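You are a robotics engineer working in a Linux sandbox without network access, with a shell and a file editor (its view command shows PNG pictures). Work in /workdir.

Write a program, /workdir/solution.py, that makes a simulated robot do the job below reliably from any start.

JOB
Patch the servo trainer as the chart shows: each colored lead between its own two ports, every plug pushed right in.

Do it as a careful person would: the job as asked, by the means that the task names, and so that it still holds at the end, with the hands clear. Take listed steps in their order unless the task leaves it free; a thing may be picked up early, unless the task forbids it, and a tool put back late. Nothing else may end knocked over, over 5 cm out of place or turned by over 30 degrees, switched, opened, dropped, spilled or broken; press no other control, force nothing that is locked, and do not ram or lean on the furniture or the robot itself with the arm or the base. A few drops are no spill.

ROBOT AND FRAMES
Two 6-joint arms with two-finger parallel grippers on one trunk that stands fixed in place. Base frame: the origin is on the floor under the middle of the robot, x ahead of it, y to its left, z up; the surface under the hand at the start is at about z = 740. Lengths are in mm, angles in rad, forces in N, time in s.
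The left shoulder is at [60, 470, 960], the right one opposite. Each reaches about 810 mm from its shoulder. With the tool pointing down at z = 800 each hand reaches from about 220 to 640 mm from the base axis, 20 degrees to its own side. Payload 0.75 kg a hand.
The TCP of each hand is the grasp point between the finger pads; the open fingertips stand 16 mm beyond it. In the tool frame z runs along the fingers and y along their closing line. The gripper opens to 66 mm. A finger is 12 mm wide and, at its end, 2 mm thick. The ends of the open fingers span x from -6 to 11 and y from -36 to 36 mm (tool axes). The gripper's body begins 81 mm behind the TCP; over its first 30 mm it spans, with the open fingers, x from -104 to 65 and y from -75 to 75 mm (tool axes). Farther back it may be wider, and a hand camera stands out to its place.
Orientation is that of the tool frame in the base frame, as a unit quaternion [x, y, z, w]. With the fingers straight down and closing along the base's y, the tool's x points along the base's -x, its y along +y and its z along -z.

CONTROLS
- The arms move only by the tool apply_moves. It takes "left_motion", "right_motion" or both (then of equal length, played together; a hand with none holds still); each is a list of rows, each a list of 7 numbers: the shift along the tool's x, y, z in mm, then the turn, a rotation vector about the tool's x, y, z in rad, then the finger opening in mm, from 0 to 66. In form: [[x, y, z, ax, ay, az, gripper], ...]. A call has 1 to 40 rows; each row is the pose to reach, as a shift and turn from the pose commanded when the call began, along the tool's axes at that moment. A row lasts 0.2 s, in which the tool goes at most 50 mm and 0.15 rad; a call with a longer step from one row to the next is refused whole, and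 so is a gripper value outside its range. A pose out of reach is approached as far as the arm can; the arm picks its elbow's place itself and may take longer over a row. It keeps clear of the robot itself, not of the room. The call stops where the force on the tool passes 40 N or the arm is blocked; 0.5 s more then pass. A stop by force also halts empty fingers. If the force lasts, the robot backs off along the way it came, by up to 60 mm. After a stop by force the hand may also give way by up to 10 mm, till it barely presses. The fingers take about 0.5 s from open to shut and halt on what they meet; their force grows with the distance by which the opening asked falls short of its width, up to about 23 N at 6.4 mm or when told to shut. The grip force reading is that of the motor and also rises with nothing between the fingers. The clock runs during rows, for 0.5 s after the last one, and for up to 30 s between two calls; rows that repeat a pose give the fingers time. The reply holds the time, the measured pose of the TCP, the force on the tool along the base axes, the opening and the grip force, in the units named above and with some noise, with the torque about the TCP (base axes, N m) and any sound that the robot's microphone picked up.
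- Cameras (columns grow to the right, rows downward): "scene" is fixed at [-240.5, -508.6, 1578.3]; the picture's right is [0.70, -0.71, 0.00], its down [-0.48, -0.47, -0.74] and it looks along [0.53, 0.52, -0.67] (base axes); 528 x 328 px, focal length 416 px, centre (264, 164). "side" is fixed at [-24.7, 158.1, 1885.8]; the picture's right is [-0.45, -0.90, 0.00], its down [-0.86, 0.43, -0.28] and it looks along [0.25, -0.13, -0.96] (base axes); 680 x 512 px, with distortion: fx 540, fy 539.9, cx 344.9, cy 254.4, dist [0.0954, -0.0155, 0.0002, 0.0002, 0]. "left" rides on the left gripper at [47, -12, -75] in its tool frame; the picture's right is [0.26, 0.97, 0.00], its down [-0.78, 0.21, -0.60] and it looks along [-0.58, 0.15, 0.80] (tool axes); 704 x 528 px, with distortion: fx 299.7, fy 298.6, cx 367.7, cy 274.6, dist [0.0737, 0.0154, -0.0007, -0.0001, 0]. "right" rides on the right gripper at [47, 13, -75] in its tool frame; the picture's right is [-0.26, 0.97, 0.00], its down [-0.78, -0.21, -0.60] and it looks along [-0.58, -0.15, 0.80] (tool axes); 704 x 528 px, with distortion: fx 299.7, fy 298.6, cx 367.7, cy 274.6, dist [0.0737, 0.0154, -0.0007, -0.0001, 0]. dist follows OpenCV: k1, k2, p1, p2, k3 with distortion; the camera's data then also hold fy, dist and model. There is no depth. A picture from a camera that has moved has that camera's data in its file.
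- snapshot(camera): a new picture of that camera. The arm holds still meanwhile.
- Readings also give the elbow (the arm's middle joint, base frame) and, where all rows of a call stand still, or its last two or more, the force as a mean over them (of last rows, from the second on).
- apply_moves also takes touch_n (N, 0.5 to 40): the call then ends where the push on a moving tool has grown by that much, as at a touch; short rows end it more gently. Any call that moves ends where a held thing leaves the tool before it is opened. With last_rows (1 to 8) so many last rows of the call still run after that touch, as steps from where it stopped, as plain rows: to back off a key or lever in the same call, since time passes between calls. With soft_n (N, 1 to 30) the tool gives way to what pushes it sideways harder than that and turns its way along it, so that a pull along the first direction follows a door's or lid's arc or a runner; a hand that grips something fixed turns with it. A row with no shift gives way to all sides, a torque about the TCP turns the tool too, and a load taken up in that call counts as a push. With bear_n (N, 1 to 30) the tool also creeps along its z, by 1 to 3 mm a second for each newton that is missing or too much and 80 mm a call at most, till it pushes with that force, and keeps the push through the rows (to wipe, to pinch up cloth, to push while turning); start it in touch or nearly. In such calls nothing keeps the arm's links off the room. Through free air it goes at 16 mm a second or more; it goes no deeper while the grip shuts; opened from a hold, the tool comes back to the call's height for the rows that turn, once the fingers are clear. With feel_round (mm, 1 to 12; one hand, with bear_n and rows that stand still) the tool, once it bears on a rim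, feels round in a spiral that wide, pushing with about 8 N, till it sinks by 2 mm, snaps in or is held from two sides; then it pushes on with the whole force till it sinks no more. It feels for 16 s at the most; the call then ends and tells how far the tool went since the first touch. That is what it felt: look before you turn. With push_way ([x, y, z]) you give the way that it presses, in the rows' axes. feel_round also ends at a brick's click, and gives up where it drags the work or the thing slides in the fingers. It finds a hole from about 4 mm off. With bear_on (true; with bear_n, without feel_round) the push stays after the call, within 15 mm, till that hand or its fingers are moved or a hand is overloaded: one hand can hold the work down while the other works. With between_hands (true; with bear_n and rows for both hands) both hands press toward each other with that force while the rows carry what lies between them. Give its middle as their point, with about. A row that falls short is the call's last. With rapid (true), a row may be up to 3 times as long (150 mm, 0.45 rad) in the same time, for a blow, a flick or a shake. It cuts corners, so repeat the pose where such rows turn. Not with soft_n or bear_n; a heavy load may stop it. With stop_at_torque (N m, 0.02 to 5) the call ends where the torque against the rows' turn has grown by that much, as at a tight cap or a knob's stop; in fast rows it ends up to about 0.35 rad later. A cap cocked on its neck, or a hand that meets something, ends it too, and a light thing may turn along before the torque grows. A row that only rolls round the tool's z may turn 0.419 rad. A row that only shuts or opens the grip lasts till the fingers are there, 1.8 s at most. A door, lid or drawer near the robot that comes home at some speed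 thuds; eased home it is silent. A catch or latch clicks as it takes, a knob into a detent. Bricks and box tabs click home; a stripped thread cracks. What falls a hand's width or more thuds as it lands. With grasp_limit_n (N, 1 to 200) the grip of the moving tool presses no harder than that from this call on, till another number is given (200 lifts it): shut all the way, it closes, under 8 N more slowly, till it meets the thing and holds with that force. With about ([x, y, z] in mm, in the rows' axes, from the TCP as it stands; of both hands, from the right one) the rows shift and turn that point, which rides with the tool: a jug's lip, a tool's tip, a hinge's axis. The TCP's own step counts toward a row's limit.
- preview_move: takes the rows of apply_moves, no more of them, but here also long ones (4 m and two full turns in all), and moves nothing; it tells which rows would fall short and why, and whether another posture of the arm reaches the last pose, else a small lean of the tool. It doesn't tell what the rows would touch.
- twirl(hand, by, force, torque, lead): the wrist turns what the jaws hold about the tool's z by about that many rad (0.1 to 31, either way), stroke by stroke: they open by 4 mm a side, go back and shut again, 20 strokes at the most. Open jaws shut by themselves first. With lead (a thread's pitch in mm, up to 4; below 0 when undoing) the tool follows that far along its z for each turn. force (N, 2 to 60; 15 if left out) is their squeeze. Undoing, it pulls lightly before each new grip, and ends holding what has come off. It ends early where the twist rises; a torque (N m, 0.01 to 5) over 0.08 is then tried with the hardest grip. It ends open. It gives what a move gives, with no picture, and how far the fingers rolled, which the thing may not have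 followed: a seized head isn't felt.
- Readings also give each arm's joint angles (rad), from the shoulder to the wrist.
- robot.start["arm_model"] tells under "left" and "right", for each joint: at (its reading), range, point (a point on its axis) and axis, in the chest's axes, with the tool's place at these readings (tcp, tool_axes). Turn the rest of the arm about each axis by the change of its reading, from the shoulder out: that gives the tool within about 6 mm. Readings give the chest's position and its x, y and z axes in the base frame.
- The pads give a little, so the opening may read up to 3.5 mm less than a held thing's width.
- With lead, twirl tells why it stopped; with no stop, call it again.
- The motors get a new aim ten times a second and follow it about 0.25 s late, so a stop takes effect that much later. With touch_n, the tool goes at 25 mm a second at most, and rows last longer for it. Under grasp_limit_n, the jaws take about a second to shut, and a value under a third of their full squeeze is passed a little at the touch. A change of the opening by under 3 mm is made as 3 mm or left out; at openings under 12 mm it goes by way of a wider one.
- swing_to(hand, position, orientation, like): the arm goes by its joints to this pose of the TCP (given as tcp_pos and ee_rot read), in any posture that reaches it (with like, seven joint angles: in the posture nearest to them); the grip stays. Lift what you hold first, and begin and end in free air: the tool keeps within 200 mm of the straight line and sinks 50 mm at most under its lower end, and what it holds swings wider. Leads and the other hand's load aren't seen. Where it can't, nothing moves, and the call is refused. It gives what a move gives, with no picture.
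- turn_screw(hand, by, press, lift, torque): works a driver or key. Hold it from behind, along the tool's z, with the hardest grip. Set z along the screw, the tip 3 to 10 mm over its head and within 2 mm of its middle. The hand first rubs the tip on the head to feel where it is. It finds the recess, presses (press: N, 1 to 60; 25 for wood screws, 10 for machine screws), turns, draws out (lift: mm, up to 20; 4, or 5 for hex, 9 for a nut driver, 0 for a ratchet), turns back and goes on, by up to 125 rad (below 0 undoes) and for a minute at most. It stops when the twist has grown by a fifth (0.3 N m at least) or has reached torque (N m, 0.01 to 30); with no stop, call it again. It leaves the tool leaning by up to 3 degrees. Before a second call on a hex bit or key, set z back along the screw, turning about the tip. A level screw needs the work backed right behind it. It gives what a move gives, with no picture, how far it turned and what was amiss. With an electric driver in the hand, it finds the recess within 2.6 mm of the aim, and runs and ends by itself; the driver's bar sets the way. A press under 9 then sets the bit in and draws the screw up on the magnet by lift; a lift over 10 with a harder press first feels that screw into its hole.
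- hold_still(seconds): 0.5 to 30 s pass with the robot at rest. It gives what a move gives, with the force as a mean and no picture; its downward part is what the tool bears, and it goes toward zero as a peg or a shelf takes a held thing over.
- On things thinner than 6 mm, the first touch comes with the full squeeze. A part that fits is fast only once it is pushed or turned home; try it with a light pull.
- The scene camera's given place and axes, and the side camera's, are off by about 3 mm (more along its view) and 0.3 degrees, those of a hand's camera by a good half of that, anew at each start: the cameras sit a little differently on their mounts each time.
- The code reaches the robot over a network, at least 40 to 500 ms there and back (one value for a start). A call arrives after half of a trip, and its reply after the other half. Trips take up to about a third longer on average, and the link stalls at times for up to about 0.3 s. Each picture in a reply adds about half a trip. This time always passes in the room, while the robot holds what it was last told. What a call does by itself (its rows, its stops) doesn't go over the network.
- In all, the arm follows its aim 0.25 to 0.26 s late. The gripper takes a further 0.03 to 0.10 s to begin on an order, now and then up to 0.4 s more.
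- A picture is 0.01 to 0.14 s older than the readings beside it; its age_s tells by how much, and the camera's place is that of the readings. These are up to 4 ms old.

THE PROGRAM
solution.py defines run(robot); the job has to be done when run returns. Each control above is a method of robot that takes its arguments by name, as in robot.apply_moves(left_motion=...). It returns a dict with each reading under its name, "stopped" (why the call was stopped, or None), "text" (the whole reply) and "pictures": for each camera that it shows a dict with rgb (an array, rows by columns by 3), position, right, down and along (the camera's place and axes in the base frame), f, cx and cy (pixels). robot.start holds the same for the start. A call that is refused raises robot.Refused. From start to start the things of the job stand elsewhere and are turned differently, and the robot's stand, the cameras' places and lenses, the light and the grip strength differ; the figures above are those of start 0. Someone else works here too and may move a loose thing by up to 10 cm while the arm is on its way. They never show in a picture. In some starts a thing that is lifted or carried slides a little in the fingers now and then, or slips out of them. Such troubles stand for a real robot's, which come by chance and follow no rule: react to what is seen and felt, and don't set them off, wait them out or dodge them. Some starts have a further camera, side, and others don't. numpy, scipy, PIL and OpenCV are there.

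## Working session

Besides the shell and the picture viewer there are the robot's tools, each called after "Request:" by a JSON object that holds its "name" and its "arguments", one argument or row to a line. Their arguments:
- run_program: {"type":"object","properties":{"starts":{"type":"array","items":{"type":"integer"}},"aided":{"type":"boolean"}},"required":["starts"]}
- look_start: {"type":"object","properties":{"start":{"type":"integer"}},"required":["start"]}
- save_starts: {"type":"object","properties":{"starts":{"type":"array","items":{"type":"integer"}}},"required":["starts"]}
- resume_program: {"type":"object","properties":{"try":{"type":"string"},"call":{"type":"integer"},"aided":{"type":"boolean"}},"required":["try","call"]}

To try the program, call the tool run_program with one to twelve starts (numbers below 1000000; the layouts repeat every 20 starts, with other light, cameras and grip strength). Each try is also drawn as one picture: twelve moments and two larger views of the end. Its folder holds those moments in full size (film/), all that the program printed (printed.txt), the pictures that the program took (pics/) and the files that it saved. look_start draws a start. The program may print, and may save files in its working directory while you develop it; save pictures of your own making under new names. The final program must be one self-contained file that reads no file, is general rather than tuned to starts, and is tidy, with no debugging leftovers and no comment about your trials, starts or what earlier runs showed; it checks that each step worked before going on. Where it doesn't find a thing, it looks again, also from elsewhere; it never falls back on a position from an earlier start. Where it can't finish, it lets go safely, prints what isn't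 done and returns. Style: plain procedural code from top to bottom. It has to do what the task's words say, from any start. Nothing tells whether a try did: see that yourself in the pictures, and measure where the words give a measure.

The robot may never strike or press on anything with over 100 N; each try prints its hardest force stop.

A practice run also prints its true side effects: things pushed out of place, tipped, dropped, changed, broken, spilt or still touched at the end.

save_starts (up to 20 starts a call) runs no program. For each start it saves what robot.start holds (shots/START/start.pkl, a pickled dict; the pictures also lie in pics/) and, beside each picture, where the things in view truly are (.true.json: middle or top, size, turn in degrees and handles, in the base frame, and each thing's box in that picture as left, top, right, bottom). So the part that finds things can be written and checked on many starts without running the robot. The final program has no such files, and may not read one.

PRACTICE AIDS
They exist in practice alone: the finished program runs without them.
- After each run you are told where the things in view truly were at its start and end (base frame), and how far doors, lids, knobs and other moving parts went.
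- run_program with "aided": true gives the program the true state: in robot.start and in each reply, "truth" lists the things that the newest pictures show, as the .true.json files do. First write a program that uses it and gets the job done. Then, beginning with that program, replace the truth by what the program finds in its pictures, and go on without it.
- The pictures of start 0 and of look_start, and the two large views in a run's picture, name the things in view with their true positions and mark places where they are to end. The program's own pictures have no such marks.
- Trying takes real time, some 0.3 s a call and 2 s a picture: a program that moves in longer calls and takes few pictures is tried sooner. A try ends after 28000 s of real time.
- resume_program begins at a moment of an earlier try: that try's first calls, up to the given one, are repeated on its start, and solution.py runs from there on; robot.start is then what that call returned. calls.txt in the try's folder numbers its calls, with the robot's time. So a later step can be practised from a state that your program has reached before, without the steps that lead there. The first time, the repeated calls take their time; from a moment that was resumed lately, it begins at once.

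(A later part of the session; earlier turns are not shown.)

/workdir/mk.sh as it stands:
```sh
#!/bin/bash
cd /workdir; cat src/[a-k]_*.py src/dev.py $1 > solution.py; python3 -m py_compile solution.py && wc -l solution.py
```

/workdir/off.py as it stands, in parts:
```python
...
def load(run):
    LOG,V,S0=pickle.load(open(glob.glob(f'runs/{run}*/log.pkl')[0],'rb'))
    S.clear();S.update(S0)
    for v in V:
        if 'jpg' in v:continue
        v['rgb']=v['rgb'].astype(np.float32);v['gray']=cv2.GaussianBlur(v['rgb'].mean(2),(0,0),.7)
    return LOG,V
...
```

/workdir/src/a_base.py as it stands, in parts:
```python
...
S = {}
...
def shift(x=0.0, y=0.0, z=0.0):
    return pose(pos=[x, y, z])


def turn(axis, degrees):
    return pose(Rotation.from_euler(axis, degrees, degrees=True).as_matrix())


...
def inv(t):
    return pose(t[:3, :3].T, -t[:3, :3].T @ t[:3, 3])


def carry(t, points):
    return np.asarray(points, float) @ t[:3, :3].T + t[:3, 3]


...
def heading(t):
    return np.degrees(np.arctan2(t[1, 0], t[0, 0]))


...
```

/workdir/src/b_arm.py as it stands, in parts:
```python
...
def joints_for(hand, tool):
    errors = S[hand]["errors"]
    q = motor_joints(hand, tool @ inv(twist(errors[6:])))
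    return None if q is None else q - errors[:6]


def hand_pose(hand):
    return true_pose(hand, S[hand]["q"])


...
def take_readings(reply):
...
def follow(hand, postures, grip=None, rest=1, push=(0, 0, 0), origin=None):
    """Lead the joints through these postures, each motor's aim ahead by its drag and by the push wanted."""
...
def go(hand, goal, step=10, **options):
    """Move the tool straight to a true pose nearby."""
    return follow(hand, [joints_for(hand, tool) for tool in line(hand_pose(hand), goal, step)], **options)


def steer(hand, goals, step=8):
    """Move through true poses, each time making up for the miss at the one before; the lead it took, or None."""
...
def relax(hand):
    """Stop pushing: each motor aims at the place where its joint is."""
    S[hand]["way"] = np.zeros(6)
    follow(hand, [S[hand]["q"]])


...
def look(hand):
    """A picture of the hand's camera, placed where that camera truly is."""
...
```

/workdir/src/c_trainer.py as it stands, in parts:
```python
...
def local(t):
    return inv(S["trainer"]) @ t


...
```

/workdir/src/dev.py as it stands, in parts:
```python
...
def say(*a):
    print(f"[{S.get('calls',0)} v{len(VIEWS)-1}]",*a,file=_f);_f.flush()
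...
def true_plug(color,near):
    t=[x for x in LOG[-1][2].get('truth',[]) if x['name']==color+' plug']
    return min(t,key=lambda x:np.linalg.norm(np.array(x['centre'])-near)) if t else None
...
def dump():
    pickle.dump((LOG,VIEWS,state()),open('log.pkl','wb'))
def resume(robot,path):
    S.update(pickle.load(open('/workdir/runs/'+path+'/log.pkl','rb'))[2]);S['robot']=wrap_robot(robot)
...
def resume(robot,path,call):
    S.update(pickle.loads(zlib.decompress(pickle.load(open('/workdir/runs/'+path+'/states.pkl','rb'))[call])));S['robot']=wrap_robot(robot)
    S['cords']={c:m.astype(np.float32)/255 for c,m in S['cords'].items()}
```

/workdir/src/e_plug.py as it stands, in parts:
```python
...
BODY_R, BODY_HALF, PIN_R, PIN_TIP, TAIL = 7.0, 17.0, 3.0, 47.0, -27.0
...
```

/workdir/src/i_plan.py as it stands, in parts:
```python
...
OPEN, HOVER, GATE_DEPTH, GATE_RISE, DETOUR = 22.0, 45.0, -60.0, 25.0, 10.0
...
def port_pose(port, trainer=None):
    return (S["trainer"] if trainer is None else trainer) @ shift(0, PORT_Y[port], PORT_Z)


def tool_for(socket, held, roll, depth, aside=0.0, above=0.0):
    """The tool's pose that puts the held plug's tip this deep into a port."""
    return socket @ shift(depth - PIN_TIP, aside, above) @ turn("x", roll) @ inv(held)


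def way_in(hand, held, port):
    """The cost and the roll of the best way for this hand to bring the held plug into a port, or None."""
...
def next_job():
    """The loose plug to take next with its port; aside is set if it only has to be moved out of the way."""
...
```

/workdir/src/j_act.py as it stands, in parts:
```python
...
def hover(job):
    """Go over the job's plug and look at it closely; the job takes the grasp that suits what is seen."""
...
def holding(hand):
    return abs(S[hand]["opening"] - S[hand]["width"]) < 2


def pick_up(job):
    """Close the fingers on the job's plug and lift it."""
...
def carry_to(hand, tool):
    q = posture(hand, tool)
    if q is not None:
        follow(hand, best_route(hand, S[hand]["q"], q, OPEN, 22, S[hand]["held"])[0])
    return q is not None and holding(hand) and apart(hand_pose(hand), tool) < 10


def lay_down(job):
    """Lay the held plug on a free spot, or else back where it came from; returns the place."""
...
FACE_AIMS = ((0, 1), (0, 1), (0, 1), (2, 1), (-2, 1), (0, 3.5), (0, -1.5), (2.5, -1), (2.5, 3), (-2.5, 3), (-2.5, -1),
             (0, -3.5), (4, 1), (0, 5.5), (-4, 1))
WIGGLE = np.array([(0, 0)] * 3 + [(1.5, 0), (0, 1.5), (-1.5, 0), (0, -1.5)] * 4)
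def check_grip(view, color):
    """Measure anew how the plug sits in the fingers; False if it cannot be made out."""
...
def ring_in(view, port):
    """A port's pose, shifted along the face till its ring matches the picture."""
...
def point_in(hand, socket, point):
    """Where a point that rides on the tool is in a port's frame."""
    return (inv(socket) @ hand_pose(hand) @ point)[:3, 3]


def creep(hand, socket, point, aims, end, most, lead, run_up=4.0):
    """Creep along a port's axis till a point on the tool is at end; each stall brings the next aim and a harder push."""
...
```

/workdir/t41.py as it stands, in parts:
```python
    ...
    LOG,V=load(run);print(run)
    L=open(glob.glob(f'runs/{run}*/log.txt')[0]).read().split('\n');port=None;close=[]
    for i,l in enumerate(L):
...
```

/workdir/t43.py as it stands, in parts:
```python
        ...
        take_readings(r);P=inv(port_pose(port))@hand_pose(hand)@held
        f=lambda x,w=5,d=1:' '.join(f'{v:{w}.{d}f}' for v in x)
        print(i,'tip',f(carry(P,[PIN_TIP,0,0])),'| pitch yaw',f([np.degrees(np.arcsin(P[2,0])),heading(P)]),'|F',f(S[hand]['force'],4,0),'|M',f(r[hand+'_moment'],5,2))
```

```bash
cd /workdir; cat > t44.py <<'EOF'
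exec(open('off.py').read())
import re
for run in sys.argv[1:]:
    LOG,V=load(run);base=S['calls']-len(LOG);lines=open(glob.glob(f'runs/{run}*/log.txt')[0]).read().split('\n')
    for j,l in enumerate(lines):
        if ' JOB ' in l: job=l.split();port=int(job[job.index('->')+1]);color=job[3]
        m=re.match(r'\[(\d+) v(\d+)\] creep (snap)? (.*)',l)
        if not m: continue
        st=m.group(4).split()
        if not st: continue
        xs=[float(s.split(':')[1].split(',')[0]) for s in st]
        if not 5<xs[0]<20 or xs[-1]<9.5 or 'creep' not in lines[j-1]: continue
        b=int(m.group(1));a=b-len(st)+1;v=V[int(m.group(2))];hand=v['hand'];held=V[int(m.group(2))+1]['held'];rows=[]
        for i in range(a,b+1):
            r=LOG[i-1-base][2];take_readings(r);P=inv(port_pose(port))@hand_pose(hand)@held
            rows.append([xs[i-a],np.degrees(np.arcsin(P[2,0])),heading(P),*S[hand]['force'],*r[hand+'_moment'],float(st[i-a].split(':')[0])])
        R=np.array(rows);q=S[hand]['q'];k=np.argmax(R[:,0]>15.5) if R[-1,0]>15.5 else -1
        f=lambda x,w=5,d=1:' '.join(f'{v:{w}.{d}f}' for v in x)
        T=local(hand_pose(hand))
        print(run[-2:],b,f'{color:6}',f'{port:2}',hand[0],'S' if m.group(3) else '-',f'{xs[-1]:4.1f}','f15=%2.0f'%R[k,-1],'fmax=%2.0f'%R[:,-1].max(),'j0 %3.0f'%np.degrees(q[0]),'elb %.2f'%q[2],'p/y',f(R[-5:,1:3].mean(0)),'F',f(R[-5:,3:6].mean(0),4,0),'M',f(R[-5:,6:9].mean(0),5,2),'tilt %2.0f roll %3.0f'%(np.degrees(np.arcsin(T[0,2])),np.degrees(np.arcsin(T[1,2]))), 'yz',st[-1].split(',',1)[1])
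EOF
python3 t44.py 017_start41 017_start44 017_start46 017_start47
```

```text
41 108 green  10 r - 22.2 f15= 9 fmax=18 j0  37 elb 1.70 p/y  -0.3   0.6 F  -18    3   -9 M -0.04  0.17  0.18 tilt 24 roll   5 yz 1.0,0.3/11
41 182 green   5 l S 28.2 f15= 5 fmax=14 j0  46 elb 1.27 p/y   0.0   0.1 F  -20   10    2 M -0.10  0.02 -0.01 tilt 25 roll  -2 yz 0.1,0.2/19
41 236 orange 11 r S 29.7 f15= 3 fmax=15 j0  32 elb 1.76 p/y  -0.1   0.3 F  -20   -3    1 M  0.04  0.13  0.07 tilt 24 roll   3 yz 0.4,0.7/19
41 290 blue    6 r - 19.3 f15= 9 fmax=18 j0  53 elb 0.91 p/y  -0.2   0.4 F  -17    4   -3 M -0.06  0.11  0.16 tilt 25 roll  17 yz 0.3,1.3/3
41 370 blue    7 l S 27.7 f15= 5 fmax=14 j0  53 elb 1.05 p/y   0.0   0.2 F  -20   12    4 M -0.10 -0.04 -0.08 tilt 32 roll -16 yz -0.3,0.4/18
41 454 orange  2 l S 28.1 f15= 2 fmax=14 j0  28 elb 1.71 p/y  -0.1  -0.1 F  -21    5    2 M -0.05 -0.01 -0.03 tilt 15 roll  -4 yz -0.2,1.0/18
41 498 red     1 l S 29.7 f15= 9 fmax=15 j0  22 elb 1.78 p/y  -0.2  -0.2 F  -23    2    2 M -0.09  0.07 -0.06 tilt 15 roll  -4 yz -0.4,1.0/19
41 542 red     0 l S 29.9 f15= 3 fmax=18 j0  14 elb 1.88 p/y  -0.5  -0.1 F  -24    1    0 M -0.05  0.08 -0.02 tilt 16 roll  -2 yz -0.3,1.1/22
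41 590 black   9 r - 14.4 f15=18 fmax=18 j0  40 elb 1.42 p/y  -0.4   0.5 F  -18    3   -7 M -0.06  0.26  0.11 tilt 15 roll   3 yz 0.8,1.6/10
41 695 black   8 r - 19.7 f15= 5 fmax=18 j0  49 elb 1.25 p/y  -0.3   0.5 F  -12    8   -5 M -0.08  0.30  0.04 tilt 25 roll   1 yz 1.1,0.0/1
41 834 yellow  4 l - 13.1 f15=18 fmax=18 j0  40 elb 1.42 p/y  -0.3  -0.5 F  -21    0   -5 M -0.16  0.11 -0.10 tilt 14 roll  -4 yz 0.8,1.1/26
41 866 yellow  4 l - 13.1 f15=18 fmax=18 j0  41 elb 1.41 p/y  -0.4  -0.5 F  -23    1   -4 M -0.09  0.12 -0.13 tilt 15 roll  -4 yz -0.1,2.6/31
41 899 yellow  4 l S 29.3 f15=15 fmax=18 j0  40 elb 1.36 p/y   0.1  -0.3 F  -23    5   -1 M -0.13  0.06 -0.12 tilt 16 roll  -3 yz -0.6,0.9/21
41 1014 yellow  3 l S 30.4 f15= 6 fmax=15 j0  39 elb 1.80 p/y  -0.3   0.1 F  -21    7    2 M -0.13  0.08 -0.12 tilt 33 roll  -1 yz -0.3,0.2/19
44 104 green  10 r - 19.3 f15= 6 fmax=18 j0  35 elb 1.59 p/y  -0.7   0.1 F  -23   -3   -8 M  0.08  0.19 -0.02 tilt 14 roll   3 yz -0.2,0.8/19
44 177 green   5 l - 12.9 f15=18 fmax=18 j0  46 elb 1.18 p/y  -0.4  -0.5 F  -18   -2   -4 M -0.03  0.32 -0.14 tilt 13 roll  -4 yz 0.3,0.9/16
44 215 green   5 l S 31.3 f15=15 fmax=18 j0  45 elb 1.07 p/y  -0.3  -0.4 F  -26    8   -2 M -0.02  0.04 -0.14 tilt 14 roll  -3 yz 0.2,-0.2/26
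44 264 blue    6 l - 19.9 f15=18 fmax=18 j0  44 elb 1.20 p/y  -0.6  -0.2 F  -21   -0   -6 M -0.03  0.03 -0.09 tilt 13 roll -20 yz 0.2,-0.1/29
44 336 blue    7 r S 31.0 f15= 2 fmax=17 j0  50 elb 0.99 p/y  -0.6  -0.4 F  -25  -14    2 M  0.05  0.17 -0.06 tilt 24 roll   2 yz -0.3,-0.2/27
44 386 orange 11 r - 21.1 f15= 9 fmax=18 j0  28 elb 1.51 p/y  -0.8   0.0 F  -26   -4   -3 M  0.12 -0.02 -0.05 tilt  4 roll   1 yz 0.3,0.0/17
44 491 black   9 r - 14.6 f15=18 fmax=18 j0  37 elb 1.29 p/y  -0.4   0.3 F  -24   -1   -2 M  0.01  0.21 -0.04 tilt  5 roll   3 yz 1.1,2.3/15
44 524 black   9 r - 15.3 f15=18 fmax=18 j0  37 elb 1.28 p/y  -0.6   0.1 F  -30   -7   -2 M  0.25 -0.03  0.02 tilt  6 roll   2 yz 0.3,0.5/29
44 557 black   9 r S 31.0 f15=18 fmax=18 j0  37 elb 1.23 p/y   0.3   0.4 F  -25   -6    1 M  0.12 -0.05  0.09 tilt  7 roll   3 yz 0.7,0.0/22
44 621 black   8 r S 30.1 f15= 6 fmax=18 j0  48 elb 1.16 p/y  -0.2   0.0 F  -17   -2   -3 M -0.04  0.31 -0.03 tilt 26 roll  -2 yz -0.0,-0.2/21
44 702 orange  2 l - 19.0 f15= 6 fmax=18 j0  33 elb 1.82 p/y  -0.6  -0.2 F  -28    4    1 M  0.10  0.22 -0.03 tilt 23 roll  -3 yz 0.0,-0.6/27
44 795 red     0 l - 19.1 f15= 6 fmax=18 j0  18 elb 1.88 p/y  -0.8   0.0 F  -26    3   -4 M  0.13  0.32 -0.02 tilt 14 roll   1 yz 0.6,0.0/24
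44 866 red     1 l - 15.2 f15=18 fmax=18 j0  26 elb 1.78 p/y  -0.6  -0.2 F  -27    3   -0 M  0.12  0.22 -0.11 tilt 14 roll  -1 yz -0.0,0.8/25
44 902 red     1 l S 30.3 f15=18 fmax=18 j0  25 elb 1.76 p/y  -0.0  -0.3 F  -21    4    2 M -0.05 -0.09 -0.11 tilt 16 roll  -3 yz -0.4,0.2/21
44 953 yellow  3 l S 31.2 f15=18 fmax=18 j0  32 elb 1.40 p/y   0.0  -0.3 F  -26    4   -2 M -0.02  0.03 -0.09 tilt  6 roll  -5 yz 0.1,0.1/26
44 1014 yellow  4 l S 30.7 f15= 9 fmax=18 j0  45 elb 1.38 p/y   0.0  -0.7 F  -24    5   -2 M -0.06  0.07 -0.22 tilt 24 roll   1 yz -0.0,0.2/26
46 105 orange  2 l - 20.5 f15= 3 fmax=18 j0  39 elb 1.60 p/y  -0.8  -0.1 F  -21   -0  -12 M  0.06  0.19 -0.05 tilt 23 roll   2 yz -0.8,0.1/21
46 181 red     0 l - 17.0 f15=18 fmax=18 j0  24 elb 1.78 p/y  -0.5  -0.3 F  -28    2   -3 M -0.08  0.03 -0.10 tilt 14 roll   0 yz 0.4,0.6/29
46 291 red     1 l - 20.1 f15= 3 fmax=18 j0  35 elb 1.78 p/y  -0.3  -0.6 F  -20   -3   -9 M  0.06  0.25 -0.15 tilt 25 roll   0 yz -1.2,1.0/18
46 368 blue    7 r S 31.1 f15= 6 fmax=17 j0  47 elb 1.18 p/y  -0.3  -0.2 F  -23  -12    1 M  0.07  0.03  0.06 tilt 24 roll   1 yz 0.2,0.3/25
46 418 blue    6 r - 25.1 f15= 9 fmax=18 j0  50 elb 1.00 p/y  -0.4   0.4 F  -18    1   -7 M -0.11  0.14  0.11 tilt 24 roll  10 yz 0.2,0.4/5
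46 488 green   5 l - 16.8 f15=18 fmax=18 j0  50 elb 1.10 p/y  -0.5  -0.1 F  -24    6   -0 M -0.02  0.11 -0.09 tilt 24 roll  -8 yz -0.3,0.2/29
46 589 black   9 r S 31.1 f15= 6 fmax=18 j0  32 elb 1.37 p/y  -0.0   0.4 F  -24   -5    0 M -0.04  0.17  0.05 tilt  6 roll   4 yz 0.3,0.7/23
46 644 black   8 r - 30.3 f15=18 fmax=18 j0  43 elb 1.36 p/y  -0.4   0.3 F  -20   -1   -3 M -0.18  0.19  0.05 tilt 22 roll   1 yz 0.8,-0.7/12
46 729 yellow  3 l - 15.6 f15=18 fmax=18 j0  41 elb 1.37 p/y  -0.3  -0.6 F  -15   -6   -9 M  0.17  0.32 -0.06 tilt 15 roll  -0 yz -0.4,1.6/18
46 841 yellow  4 l - 20.1 f15=18 fmax=18 j0  48 elb 1.19 p/y   0.0  -0.4 F  -26    6   -1 M -0.08 -0.13 -0.23 tilt 23 roll  -2 yz -0.4,0.2/28
46 923 green  10 r S 29.4 f15= 9 fmax=14 j0  32 elb 1.76 p/y  -0.1   0.4 F  -19   -4    1 M -0.15  0.22  0.07 tilt 23 roll   1 yz 0.6,0.3/17
47 132 green   5 l S 31.0 f15= 9 fmax=14 j0  49 elb 1.68 p/y   0.2  -0.0 F  -17    7    2 M -0.05  0.12 -0.04 tilt 24 roll  -1 yz -0.1,0.9/17
47 183 orange  2 l S 29.7 f15= 0 fmax=12 j0  36 elb 2.01 p/y  -0.3   0.3 F  -18    5    1 M -0.15  0.16 -0.02 tilt 23 roll  12 yz 0.4,1.0/18
47 235 orange 11 r - 21.8 f15= 6 fmax=18 j0  39 elb 1.73 p/y  -0.6   0.1 F  -20    0   -4 M -0.26  0.40 -0.01 tilt 13 roll   3 yz 0.3,-0.1/11
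47 365 green  10 r S 29.8 f15= 2 fmax=17 j0  46 elb 1.67 p/y  -0.3  -0.3 F  -22   -8   -0 M  0.05  0.12  0.03 tilt 24 roll   2 yz -0.1,0.3/20
47 414 yellow  3 l S 29.0 f15= 2 fmax=14 j0  33 elb 1.94 p/y  -0.2  -0.3 F  -14    1    2 M  0.07  0.30  0.01 tilt 16 roll  -3 yz -0.5,1.8/17
47 464 yellow  4 l S 30.6 f15=12 fmax=15 j0  41 elb 1.78 p/y  -0.1  -0.1 F  -18    5    2 M -0.09  0.06 -0.07 tilt 16 roll  -4 yz -0.5,1.2/16
47 518 black   9 l S 31.8 f15= 6 fmax=17 j0  58 elb 0.81 p/y  -0.4  -0.1 F  -25   16    1 M -0.15 -0.02 -0.11 tilt 23 roll -21 yz 0.4,0.1/29
47 568 black   8 r - 15.1 f15=18 fmax=18 j0  51 elb 1.26 p/y  -0.1   0.5 F  -19    1   -4 M  0.00  0.14  0.12 tilt 15 roll  10 yz 0.0,1.2/13
47 633 black   8 r - 16.9 f15=17 fmax=18 j0  56 elb 1.18 p/y   0.2   0.3 F  -27  -12    7 M  0.06  0.16  0.16 tilt 23 roll   1 yz 1.3,4.0/28
47 733 blue    6 l S 29.5 f15= 6 fmax=15 j0  53 elb 1.50 p/y  -0.1  -0.1 F  -17    5    0 M -0.04  0.19 -0.04 tilt 26 roll   0 yz -0.0,1.2/17
47 803 blue    7 l S 30.6 f15= 6 fmax=18 j0  58 elb 1.16 p/y   0.1  -0.2 F  -21    9    1 M -0.07  0.16 -0.11 tilt 26 roll   1 yz 0.5,1.9/21
47 854 red     1 l S 29.7 f15=12 fmax=15 j0  26 elb 2.05 p/y   0.0  -0.0 F  -19    4    2 M -0.08  0.02 -0.00 tilt 16 roll   8 yz -0.6,1.2/17
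```

```bash
cd /workdir; cat sh.py zs.py; python3 sh.py 017_start41 '136 137 77 62' 2
```

```text
exec(open('off.py').read())
LOG,V=load(sys.argv[1]);ks=eval(sys.argv[2]);n=int(sys.argv[3]) if len(sys.argv)>3 else 3
ims=[]
for k in ks:
    im=u8(get(V,k)['rgb'],.7).copy();cv2.putText(im,f"{k%len(V)} {V[k]['hand'][0]} c{V[k]['call']}",(5,25),0,.8,(255,0,255),2);ims.append(im)
w=min(704,1600//n);mont(ims,n,'v/a.png',(w,w*3//4))
exec(open('off.py').read())
LOG,V=load(sys.argv[1]);ks=eval(sys.argv[2])
ims=[]
for k in ks:
    v=get(V,k);x0,y0=(320,130) if v['hand']=='left' else (300,130)
    im=cv2.resize(u8(v['rgb'],.55)[y0:y0+200,x0:x0+110],None,fx=2.5,fy=2.5,interpolation=cv2.INTER_CUBIC);cv2.putText(im,f"{k%len(V)} c{v['call']}",(5,25),0,.8,(255,0,255),2);ims.append(im)
mont(ims,min(len(ims),6),'v/a.png')Traceback (most recent call last):
  File "/workdir/sh.py", line 2, in <module>
    LOG,V=load(sys.argv[1]);ks=eval(sys.argv[2]);n=int(sys.argv[3]) if len(sys.argv)>3 else 3
                               ~~~~^^^^^^^^^^^^^
  File "<string>", line 1
    136 137 77 62
        ^^^
SyntaxError: invalid syntax
```

View /workdir/v/a.png

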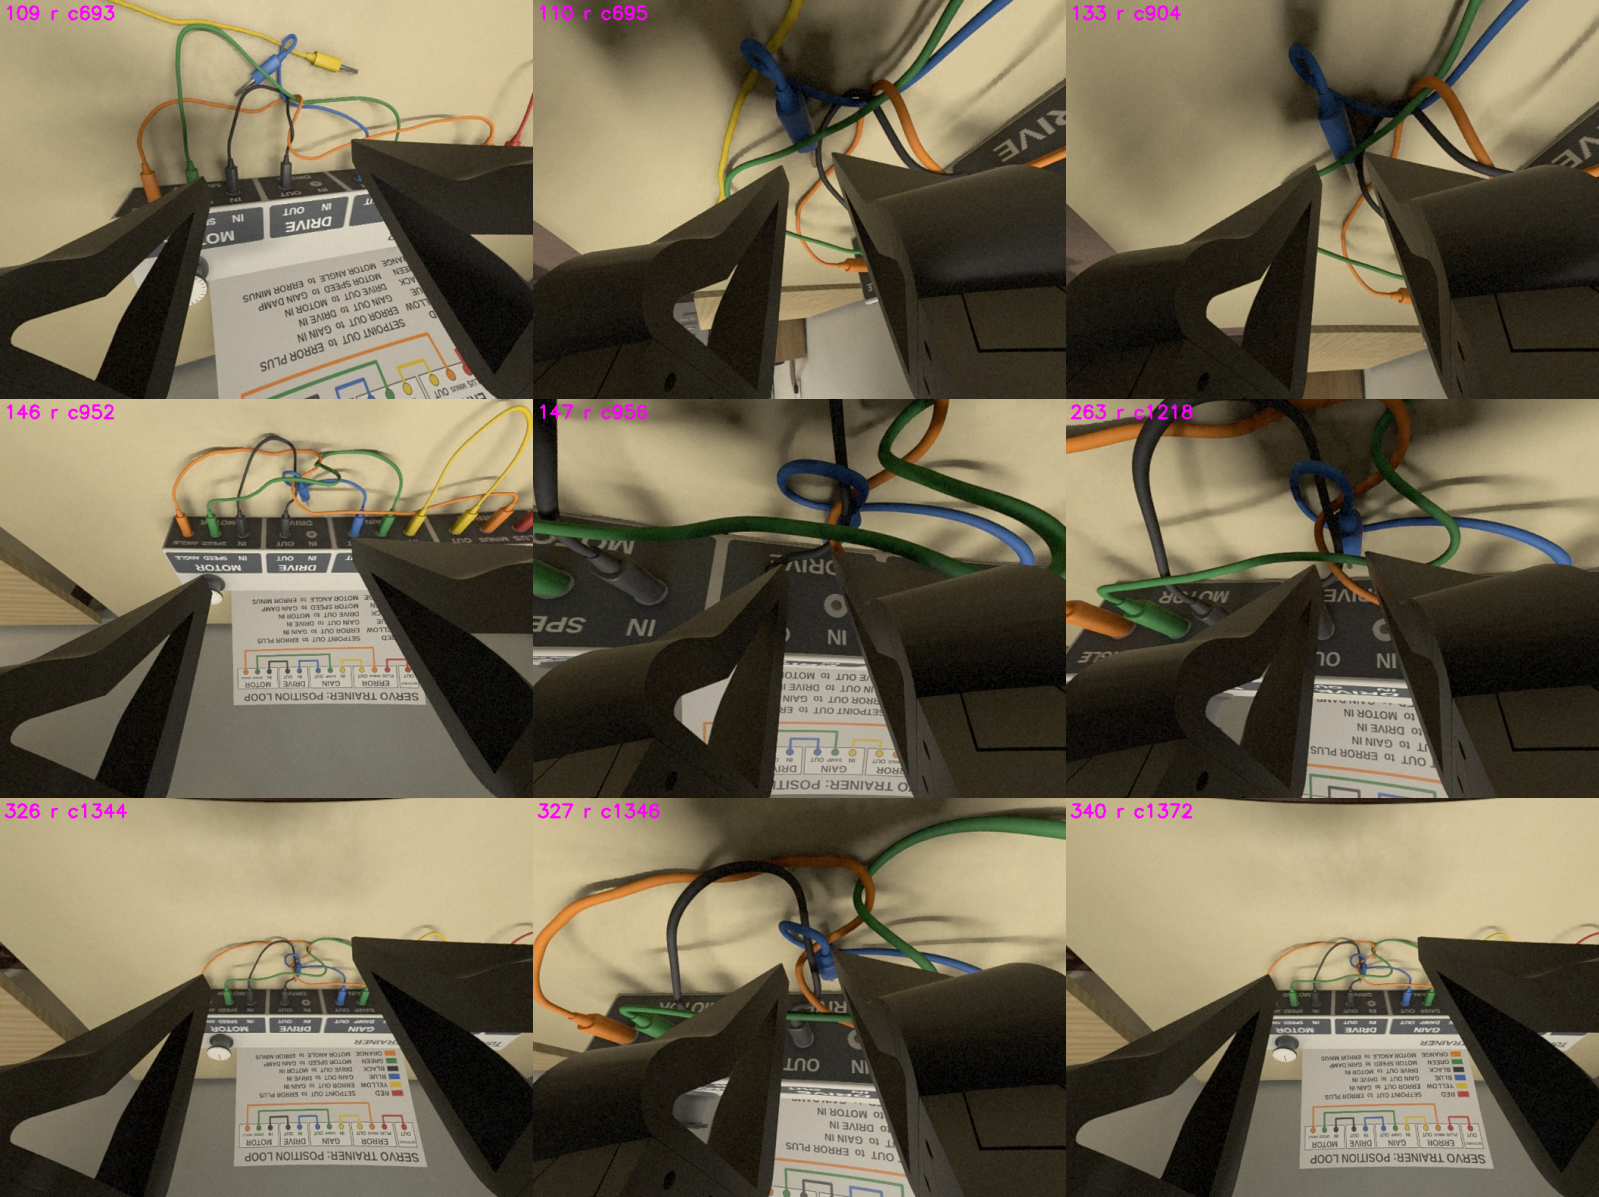

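```bash
cd /workdir; python3 zs.py 017_start41 '136,137,140,143,62,37,76,77,106,42,28,29'
```

```text
(no output)
```

View /workdir/v/a.png

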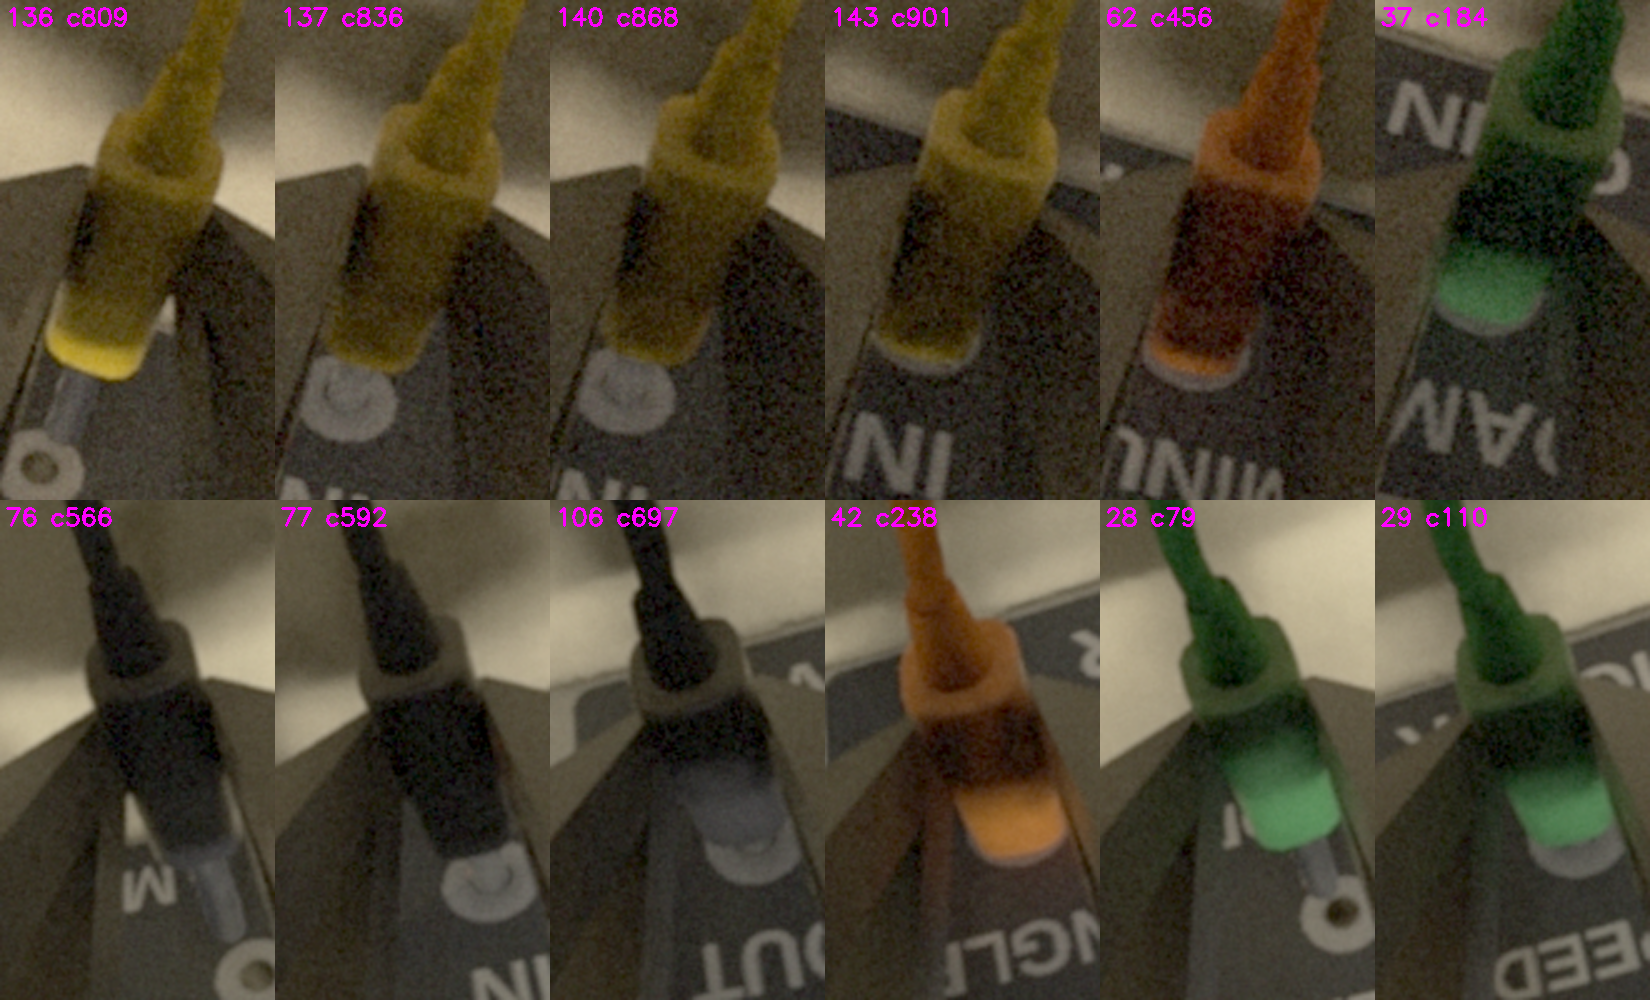

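```bash
cd /workdir; cat > x.py <<'EOF'
def truth_line(hand,color,socket):
    P=hand_pose(hand)@S[hand]['held'];c=carry(P,[10,0,0]);t=true_plug(color,c)
    L=inv(socket)@P
    return f"est p{np.degrees(np.arcsin(L[2,0])):.1f} y{heading(L):.1f} c{carry(L,[10,0,0])} TRUE {t and {k:v for k,v in t.items() if k in ('centre','tilt','yaw','foot_top_z','foot','top')}}"
def trials(job,plan):
    hand,color=job['hand'],job['plug']['color']
    for port,pitch,dz in plan:
        socket, way = port_pose(port), way_in(hand, S[hand]["held"], port)
        if not way or not holding(hand): say('skip',port);continue
        carry_to(hand, tool_for(socket, S[hand]["held"], way[1], -60, 0, GATE_RISE))
        steer(hand, [tool_for(socket, S[hand]["held"], way[1], depth, 0, above) for depth, above in ((-32, 6), (-14, 1))], 10)
        view = look(hand);say('PORT',port,pitch,dz)
        check_grip(view, color)
        socket = ring_in(view, port);roll=way[1]
        say('  before',truth_line(hand,color,socket))
        tip = S[hand]["held"] @ shift(PIN_TIP) @ turn("x", -roll)@turn('y',pitch)
        lead = steer(hand, [socket @ shift(depth, *FACE_AIMS[0]) @ inv(tip) for depth in (-9, -6, -3.5)])
        lead = (lead @ socket[:3, :3])[1:]
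        entry = creep(hand, socket, tip, FACE_AIMS, 7, 6, lead, 1.0)
        if entry[0]>7:
            end=creep(hand, socket, tip, 0.6 * entry[1:] + [0,dz] + WIGGLE[:7], 15, 15, lead)
            look(hand);say('  in',truth_line(hand,color,socket))
            say('RESULT',port,pitch,dz,end)
        relax(hand)
        here=point_in(hand,socket,tip)
        follow(hand,[joints_for(hand,socket@shift(x,*here[1:])@inv(tip)) for x in np.arange(here[0]-2,-14,-2.5)])
        go(hand, tool_for(socket, S[hand]["held"], way[1], -60, 0, 20))
def run(robot):
    try:
        resume(robot,'017_start41',795);S['calls']=795
        job=next_job()
        hover(job);pick_up(job);say(job['grasp']['name'])
        trials(job,[(4,p,0) for p in (3,1.5,0,3,-1.5,4.5,1.5,0,3,4.5,-1.5,0,1.5,3)])
        lay_down(job)
    finally: dump()
EOF
./mk.sh x.py
```

```text
1785 solution.py
```

Request:
{"name": "resume_program", "arguments": {
  "try": "017_start41",
  "call": 795,
  "aided": true
}}

```text
start 41: the program ran to its end; ended at 1637 s after 418 calls; force stops 2, the hardest at 40 N; side effects: none; picture: runs/018_start41/film.png
truly, at the start (base frame, mm): red lead middle [250.0, 327.0, 743.0]; red plug middle [252.0, 480.0, 747.0], turned 170.0 degrees; red plug middle [247.0, 174.0, 747.0], turned 9.0 degrees; yellow lead middle [336.0, -216.0, 743.0]; yellow plug middle [313.0, -65.0, 747.0], turned 180.0 degrees; yellow plug middle [362.0, -367.0, 747.0], turned 179.0 degrees; blue lead middle [271.0, -220.0, 743.0]; blue plug middle [254.0, -68.0, 747.0], turned 179.0 degrees; blue plug middle [296.0, -371.0, 747.0], turned 16.0 degrees; black lead middle [402.0, 388.0, 743.0]; black plug middle [344.0, 529.0, 747.0], turned 29.0 degrees; black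 plug middle [453.0, 243.0, 747.0], turned -167.0 degrees; green lead middle [415.0, 0.0, 743.0]; green plug middle [378.0, 260.0, 747.0], turned -180.0 degrees; green plug middle [450.0, -257.0, 747.0], turned 169.0 degrees; orange lead middle [466.0, 74.0, 743.0]
truly, at the end (base frame, mm): red lead middle [424.0, 327.0, 779.0]; red plug middle [513.0, 358.0, 787.0], turned -125.0 degrees; red plug middle [513.0, 287.0, 787.0], turned 87.0 degrees; yellow lead middle [258.0, 135.0, 729.0]; yellow plug middle [199.0, 130.0, 621.0], turned -61.0 degrees; yellow plug middle [398.0, 140.0, 747.0], turned 90.0 degrees; blue lead middle [423.0, -1.0, 775.0]; blue plug middle [512.0, -33.0, 787.0], turned -90.0 degrees; blue plug middle [513.0, 38.0, 787.0], turned -91.0 degrees; black lead middle [416.0, -105.0, 777.0]; black plug middle [513.0, -78.0, 787.0], turned 85.0 degrees; black plug middle [497.0, -148.0, 786.0], turned -156.0 degrees; green lead middle [390.0, -41.0, 760.0]; green plug middle [512.0, 83.0, 787.0], turned 103.0 degrees; green plug middle [512.0, -192.0, 787.0], turned -95.0 degrees; orange lead middle [376.0, 29.0, 756.0]
```

```bash
cd /workdir; grep -vE "creep  0:-|creep  0:0|ring|TRUTH" runs/018_start41/log.txt | cut -c1-300
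```

```text
[797 v0] hover (-178,32,6.8,28) h38 s0.81 e18 r3 p9 t0 ((4, 25, 0, 0), np.float32(1.5)) True
[802 v0] grip [-0.7 -2.   0.1] 13.5 [ 2.  -1.6  2.2]
[804 v0] (-3, 15, 0, 0)
[808 v1] PORT 4 3 0
[808 v1]    other h20 s0.74 e16 r6 p12 t3 51 44
[808 v1] grip check h20 s0.74 e17 r7 p7 t0 44 [-0.4  0.   0.3] [ 2.6 -0.6 -0.4] tip [-0.4 -0.3  0.8]
[808 v1]   before est p0.3 y-0.4 c[-51.4   1.    2.2] TRUE {'centre': [469.0, 128.0, 789.0], 'yaw': 90.0, 'tilt': 87, 'foot_top_z': [779.0, 799.0]}
[829 v1] creep  0:9.0,0.4,3.4/10 3:9.9,0.4,3.1/8 3:10.5,0.3,3.1/13 6:11.1,0.3,3.0/14 9:11.9,0.3,2.8/13 9:12.8,0.4,3.0/15 9:13.3,0.5,3.1/15 12:15.4,0.2,2.8/18
[830 v2]   in est p3.2 y-0.6 c[-21.7   1.    1.2] TRUE {'centre': [498.0, 128.0, 788.0], 'yaw': 89.0, 'tilt': 88, 'foot_top_z': [780.0, 796.0]}
[830 v2] RESULT 4 3 0 [15.4  0.2  2.8]
[832 v2] STOP stopped in row 8 (left hand): the force on the tool passed its limit at 40 N (the readings are from after the stop); the commanded pose is now the measured one []
[834 v2] STOP stopped in row 3 (left hand): the force on the tool passed its limit at 40 N (the readings are from after the stop); the commanded pose is now the measured one []
[839 v3] PORT 4 1.5 0
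[839 v3]    other h18 s0.82 e15 r5 p7 t4 44 26
[839 v3] grip check h18 s0.82 e15 r5 p7 t4 44 [ 3.4 -0.5 -0.6] [-1.   7.9 -0.1] tip [ 3.  -0.6 -7. ]
[839 v3]   before est p-8.2 y-0.1 c[-47.6   0.2   0.5] TRUE {'centre': [475.0, 128.0, 784.0], 'yaw': 90.0, 'tilt': 84, 'foot_top_z': [773.0, 796.0]}
[856 v3] creep  0:7.8,-0.9,1.8/12 3:7.9,-0.8,1.7/14 6:8.2,-1.0,1.1/14 9:8.4,-1.1,0.8/20 12:8.5,-1.1,0.8/21 15:8.7,-0.9,0.6/26 15:8.9,-0.7,1.1/23
[857 v4]   in est p1.2 y0.1 c[-28.1  -0.8   0.4] TRUE {'centre': [494.0, 127.0, 785.0], 'yaw': 91.0, 'tilt': 94, 'foot_top_z': [776.0, 795.0]}
[857 v4] RESULT 4 1.5 0 [ 8.9 -0.7  1.1]
[864 v5] PORT 4 0 0
[864 v5]    other h22 s1.00 e14 r5 p9 t3 48 44
[864 v5] grip check h20 s0.95 e13 r4 p8 t3 44 [-0.3  0.   0.1] [-1.8 -0.   0. ] tip [-0.3  0.   0.1]
[864 v5]   before est p-0.2 y0.2 c[-52.1   0.6   1. ] TRUE {'centre': [471.0, 128.0, 785.0], 'yaw': 90.0, 'tilt': 92, 'foot_top_z': [777.0, 794.0]}
[883 v5] creep  0:8.7,-0.6,1.2/10 3:8.8,-0.5,0.9/12 6:10.9,-0.2,1.5/13 6:12.1,-0.3,1.3/16 6:12.6,-0.4,1.2/15 9:14.0,-0.4,1.4/17 9:14.3,-0.4,1.3/21 12:14.4,-0.4,1.3/24 15:15.0,-0.5,0.9/30
[884 v6]   in est p-0.5 y-0.1 c[-21.9  -0.3   1.7] TRUE {'centre': [501.0, 127.0, 786.0], 'yaw': 90.0, 'tilt': 91, 'foot_top_z': [779.0, 794.0]}
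[884 v6] RESULT 4 0 0 [15.  -0.5  0.9]
[891 v7] PORT 4 3 0
[891 v7] grip check h21 s1.00 e15 r5 p10 t4 50 [-0.1  0.   0. ] [-1.7  0.   0.2] tip [-0.1  0.1  0. ]
[891 v7]   before est p-0.5 y0.1 c[-51.7   0.8   2.7] TRUE {'centre': [471.0, 128.0, 787.0], 'yaw': 90.0, 'tilt': 91, 'foot_top_z': [779.0, 795.0]}
[917 v7] creep  0:8.4,-0.3,3.5/6 3:8.5,-0.3,3.4/14 6:8.9,-0.4,3.0/18 9:9.5,-0.4,3.0/15 12:13.5,-0.2,4.5/16 8:14.7,-0.4,4.2/18 8:14.9,-0.3,3.9/22 11:15.4,-0.7,2.9/29
[918 v8]   in est p2.8 y-0.2 c[-21.9  -0.4   2. ] TRUE {'centre': [500.0, 128.0, 786.0], 'yaw': 90.0, 'tilt': 92, 'foot_top_z': [778.0, 795.0]}
[918 v8] RESULT 4 3 0 [15.4 -0.7  2.9]
[925 v9] PORT 4 -1.5 0
[925 v9] grip check h22 s0.96 e16 r6 p7 t1 46 [-0.6  0.1 -0.3] [-1.   1.5  0.1] tip [-0.6  0.1 -1.6]
[925 v9]   before est p-1.9 y-0.0 c[-53.3   0.5   0.7] TRUE {'centre': [470.0, 128.0, 785.0], 'yaw': 90.0, 'tilt': 89, 'foot_top_z': [777.0, 793.0]}
[942 v9] creep  0:8.0,-1.0,1.3/13 3:8.9,-0.8,1.3/14 3:11.0,-0.7,1.2/13 3:12.9,-0.8,1.5/10 3:13.5,-0.6,1.3/15 6:14.0,-0.8,1.2/11 9:14.8,-0.6,1.1/12 9:15.1,-0.6,1.0/12
[943 v10]   in est p-1.6 y-0.6 c[-21.8   0.2   2.7] TRUE {'centre': [501.0, 128.0, 787.0], 'yaw': 89.0, 'tilt': 89, 'foot_top_z': [780.0, 795.0]}
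[943 v10] RESULT 4 -1.5 0 [15.1 -0.6  1. ]
[950 v11] PORT 4 4.5 0
[950 v11] grip check h21 s0.91 e16 r6 p10 t4 51 [0. 0. 0.] [-0.2 -0.5  0.1] tip [0.  0.1 0.4]
[950 v11]   before est p0.1 y0.1 c[-52.1   0.2   1.4] TRUE {'centre': [471.0, 128.0, 786.0], 'yaw': 90.0, 'tilt': 91, 'foot_top_z': [778.0, 794.0]}
[980 v11] creep  0:7.6,-1.0,2.6/5 3:7.7,-1.0,2.2/10 6:7.8,-1.0,1.9/16 9:8.0,-0.9,1.7/13 12:8.0,-0.9,1.6/23 15:8.1,-0.8,1.7/26 15:8.1,-0.8,1.7/29
[981 v12]   in est p4.3 y-0.1 c[-28.8  -0.6  -0.3] TRUE {'centre': [493.0, 127.0, 785.0], 'yaw': 91.0, 'tilt': 94, 'foot_top_z': [775.0, 795.0]}
[981 v12] RESULT 4 4.5 0 [ 8.1 -0.8  1.7]
[988 v13] PORT 4 1.5 0
[988 v13]    other h21 s0.95 e15 r5 p9 t5 50 42
[988 v13] grip check h21 s0.95 e15 r5 p5 t1 42 [-0.2  0.  -0.1] [-0.7  0.5  0. ] tip [-0.2  0.  -0.5]
[988 v13]   before est p-0.7 y0.0 c[-52.    0.5   0.9] TRUE {'centre': [471.0, 128.0, 786.0], 'yaw': 90.0, 'tilt': 90, 'foot_top_z': [778.0, 793.0]}
[1007 v13] creep  0:7.8,-0.4,1.9/10 3:8.4,-0.9,1.1/11 6:8.6,-0.6,0.7/13 9:11.7,-0.2,1.4/12 5:13.2,-0.5,1.9/9 5:13.4,-0.3,1.8/13 8:14.4,-0.5,1.8/11 8:14.8,-0.3,1.8/18 11:15.0,-0.2,1.7/23
[1008 v14]   in est p1.5 y-0.4 c[-22.1   0.1   1.3] TRUE {'centre': [500.0, 128.0, 786.0], 'yaw': 90.0, 'tilt': 91, 'foot_top_z': [778.0, 795.0]}
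[1008 v14] RESULT 4 1.5 0 [15.  -0.2  1.7]
[1015 v15] PORT 4 0 0
[1015 v15]    other h21 s1.00 e14 r5 p10 t5 50 43
[1015 v15] grip check h20 s0.95 e14 r5 p7 t2 43 [-0.4  0.  -0.3] [-0.9  1.4 -0. ] tip [-0.4 -0.  -1.5]
[1015 v15]   before est p-1.7 y-0.1 c[-51.9   0.4   0.4] TRUE {'centre': [471.0, 128.0, 785.0], 'yaw': 90.0, 'tilt': 88, 'foot_top_z': [776.0, 793.0]}
[1035 v15] creep  0:8.1,-0.3,1.3/8 3:8.2,-0.3,1.2/11 6:9.0,-0.2,1.0/12 6:9.3,-0.2,0.9/16 9:12.8,-0.1,1.4/10 5:12.9,-0.2,1.4/14 8:14.1,-0.4,1.4/12 8:14.4,-0.3,1.4/13 11:16.0,0.1,1.2/18
[1036 v16]   in est p-0.1 y-0.2 c[-20.9   0.2   1.9] TRUE {'centre': [502.0, 128.0, 787.0], 'yaw': 90.0, 'tilt': 91, 'foot_top_z': [779.0, 795.0]}
[1036 v16] RESULT 4 0 0 [16.   0.1  1.2]
[1043 v17] PORT 4 3 0
[1043 v17]    other h21 s1.00 e14 r5 p8 t4 47 43
[1043 v17] grip check h20 s0.95 e14 r5 p6 t3 43 [ 0.  0. -0.] [-0.2  0.4  0. ] tip [ 0.   0.  -0.4]
[1043 v17]   before est p-0.6 y-0.0 c[-50.5   0.6   1.6] TRUE {'centre': [472.0, 128.0, 786.0], 'yaw': 90.0, 'tilt': 90, 'foot_top_z': [779.0, 794.0]}
[1062 v17] creep  0:7.2,-0.3,1.8/11 3:7.2,-0.1,1.6/12 6:7.6,-0.3,1.4/17 9:7.8,-0.7,1.1/14 12:7.8,-0.6,1.0/21 15:8.2,-0.5,1.0/24 15:8.5,-0.1,1.1/25
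[1063 v18]   in est p2.7 y0.1 c[-28.4  -0.3  -0.3] TRUE {'centre': [493.0, 127.0, 785.0], 'yaw': 90.0, 'tilt': 94, 'foot_top_z': [774.0, 795.0]}
[1063 v18] RESULT 4 3 0 [ 8.5 -0.1  1.1]
[1070 v19] PORT 4 4.5 0
[1070 v19]    other h21 s0.88 e14 r5 p8 t2 45 42
[1070 v19] grip check h19 s0.83 e13 r4 p8 t2 42 [-1.  -0.  -0.4] [-0.2  0.3  0. ] tip [-1.  -0.  -0.7]
[1070 v19]   before est p-0.7 y-0.2 c[-52.7   0.2   1.2] TRUE {'centre': [470.0, 128.0, 786.0], 'yaw': 90.0, 'tilt': 91, 'foot_top_z': [778.0, 794.0]}
[1093 v19] creep  0:6.9,-1.2,1.2/12 3:7.0,-1.1,0.7/16 6:7.2,-1.3,0.6/14 9:7.3,-1.2,0.5/18 12:7.1,-0.9,0.6/23 15:7.3,-0.9,0.6/28 15:7.3,-0.8,0.4/28
[1094 v20]   in est p4.2 y-0.1 c[-29.7  -0.6  -1.9] TRUE {'centre': [492.0, 127.0, 784.0], 'yaw': 91.0, 'tilt': 96, 'foot_top_z': [772.0, 795.0]}
[1094 v20] RESULT 4 4.5 0 [ 7.3 -0.8  0.4]
[1101 v21] PORT 4 -1.5 0
[1101 v21] grip check h21 s0.91 e16 r6 p7 t3 47 [-0.3  0.  -0.1] [ 0.2 -0.4  0.1] tip [-0.3  0.1  0.2]
[1101 v21]   before est p-0.1 y0.1 c[-52.4   0.5   1.2] TRUE {'centre': [470.0, 128.0, 786.0], 'yaw': 90.0, 'tilt': 90, 'foot_top_z': [778.0, 794.0]}
[1120 v21] creep  0:8.0,-0.2,1.1/11 3:9.1,-0.0,1.0/14 3:9.6,-0.1,1.0/13 6:11.9,-0.1,1.2/13 6:13.9,-0.0,1.1/13 6:14.8,-0.2,0.4/17 6:15.9,-0.2,0.4/16
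[1121 v22]   in est p-1.8 y-0.1 c[-21.3   0.4   2. ] TRUE {'centre': [501.0, 128.0, 787.0], 'yaw': 90.0, 'tilt': 90, 'foot_top_z': [779.0, 795.0]}
[1121 v22] RESULT 4 -1.5 0 [15.9 -0.2  0.4]
[1128 v23] PORT 4 0 0
[1128 v23] grip check h21 s0.88 e14 r5 p9 t4 48 [0.  0.  0.2] [ 0.3  0.2 -0.2] tip [ 0.  -0.1  0.1]
[1128 v23]   before est p-0.2 y-0.3 c[-52.5   1.8   0.9] TRUE {'centre': [470.0, 130.0, 786.0], 'yaw': 90.0, 'tilt': 92, 'foot_top_z': [777.0, 794.0]}
[1145 v23] creep  0:7.6,-0.8,1.3/11 3:8.7,-0.8,1.5/9 3:9.2,-0.9,1.4/13 6:12.8,-0.8,1.5/10 2:13.3,-0.8,1.1/13 5:14.3,-0.8,1.1/14 5:14.9,-0.8,0.9/14 8:15.2,-0.5,1.0/13
[1146 v24]   in est p-0.2 y-0.5 c[-21.8   0.1   1.8] TRUE {'centre': [501.0, 128.0, 787.0], 'yaw': 90.0, 'tilt': 91, 'foot_top_z': [779.0, 795.0]}
[1146 v24] RESULT 4 0 0 [15.2 -0.5  1. ]
[1153 v25] PORT 4 1.5 0
[1153 v25]    other h22 s0.96 e15 r5 p8 t4 49 43
[1153 v25] grip check h19 s0.83 e14 r5 p6 t4 43 [-0.2  0.1 -0.1] [ 0.  -0.4  0.1] tip [-0.2  0.2  0.2]
[1153 v25]   before est p0.3 y-0.1 c[-52.   -0.3   0.9] TRUE {'centre': [471.0, 128.0, 786.0], 'yaw': 90.0, 'tilt': 91, 'foot_top_z': [777.0, 794.0]}
[1173 v25] creep  0:7.8,-0.4,1.0/10 3:7.9,-0.4,1.0/13 6:8.6,-0.3,1.0/10 9:12.3,-0.3,1.9/9 5:12.4,-0.3,1.8/14 8:12.7,-0.3,1.7/16 11:14.7,-0.3,1.6/18 11:15.0,-0.3,1.5/24 14:15.4,-0.4,1.5/28
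[1174 v26]   in est p1.4 y-0.1 c[-21.7  -0.1   1. ] TRUE {'centre': [500.0, 127.0, 786.0], 'yaw': 90.0, 'tilt': 92, 'foot_top_z': [778.0, 795.0]}
[1174 v26] RESULT 4 1.5 0 [15.4 -0.4  1.5]
[1181 v27] PORT 4 3 0
[1181 v27] grip check h22 s1.00 e15 r6 p7 t2 46 [-0.  -0.  -0.2] [ 0.3  0.4 -0.1] tip [-0.  -0.1 -0.5]
[1181 v27]   before est p-0.5 y-0.4 c[-51.9   0.    0.8] TRUE {'centre': [471.0, 128.0, 786.0], 'yaw': 90.0, 'tilt': 90, 'foot_top_z': [778.0, 793.0]}
[1202 v27] creep  0:7.7,-0.5,1.8/6 3:7.8,-0.5,1.7/9 6:7.9,-0.6,1.6/18 9:8.2,-0.5,1.6/15 12:9.1,-0.4,1.7/19 12:9.3,-0.4,1.7/20 15:14.6,-0.3,3.5/20 11:15.4,-0.7,2.8/25
[1203 v28]   in est p3.2 y-0.1 c[-21.7  -0.3   1.3] TRUE {'centre': [500.0, 128.0, 786.0], 'yaw': 90.0, 'tilt': 92, 'foot_top_z': [778.0, 795.0]}
[1203 v28] RESULT 4 3 0 [15.4 -0.7  2.8]
[1206 v28] lay down at (-135,80,8.5,-0)
```

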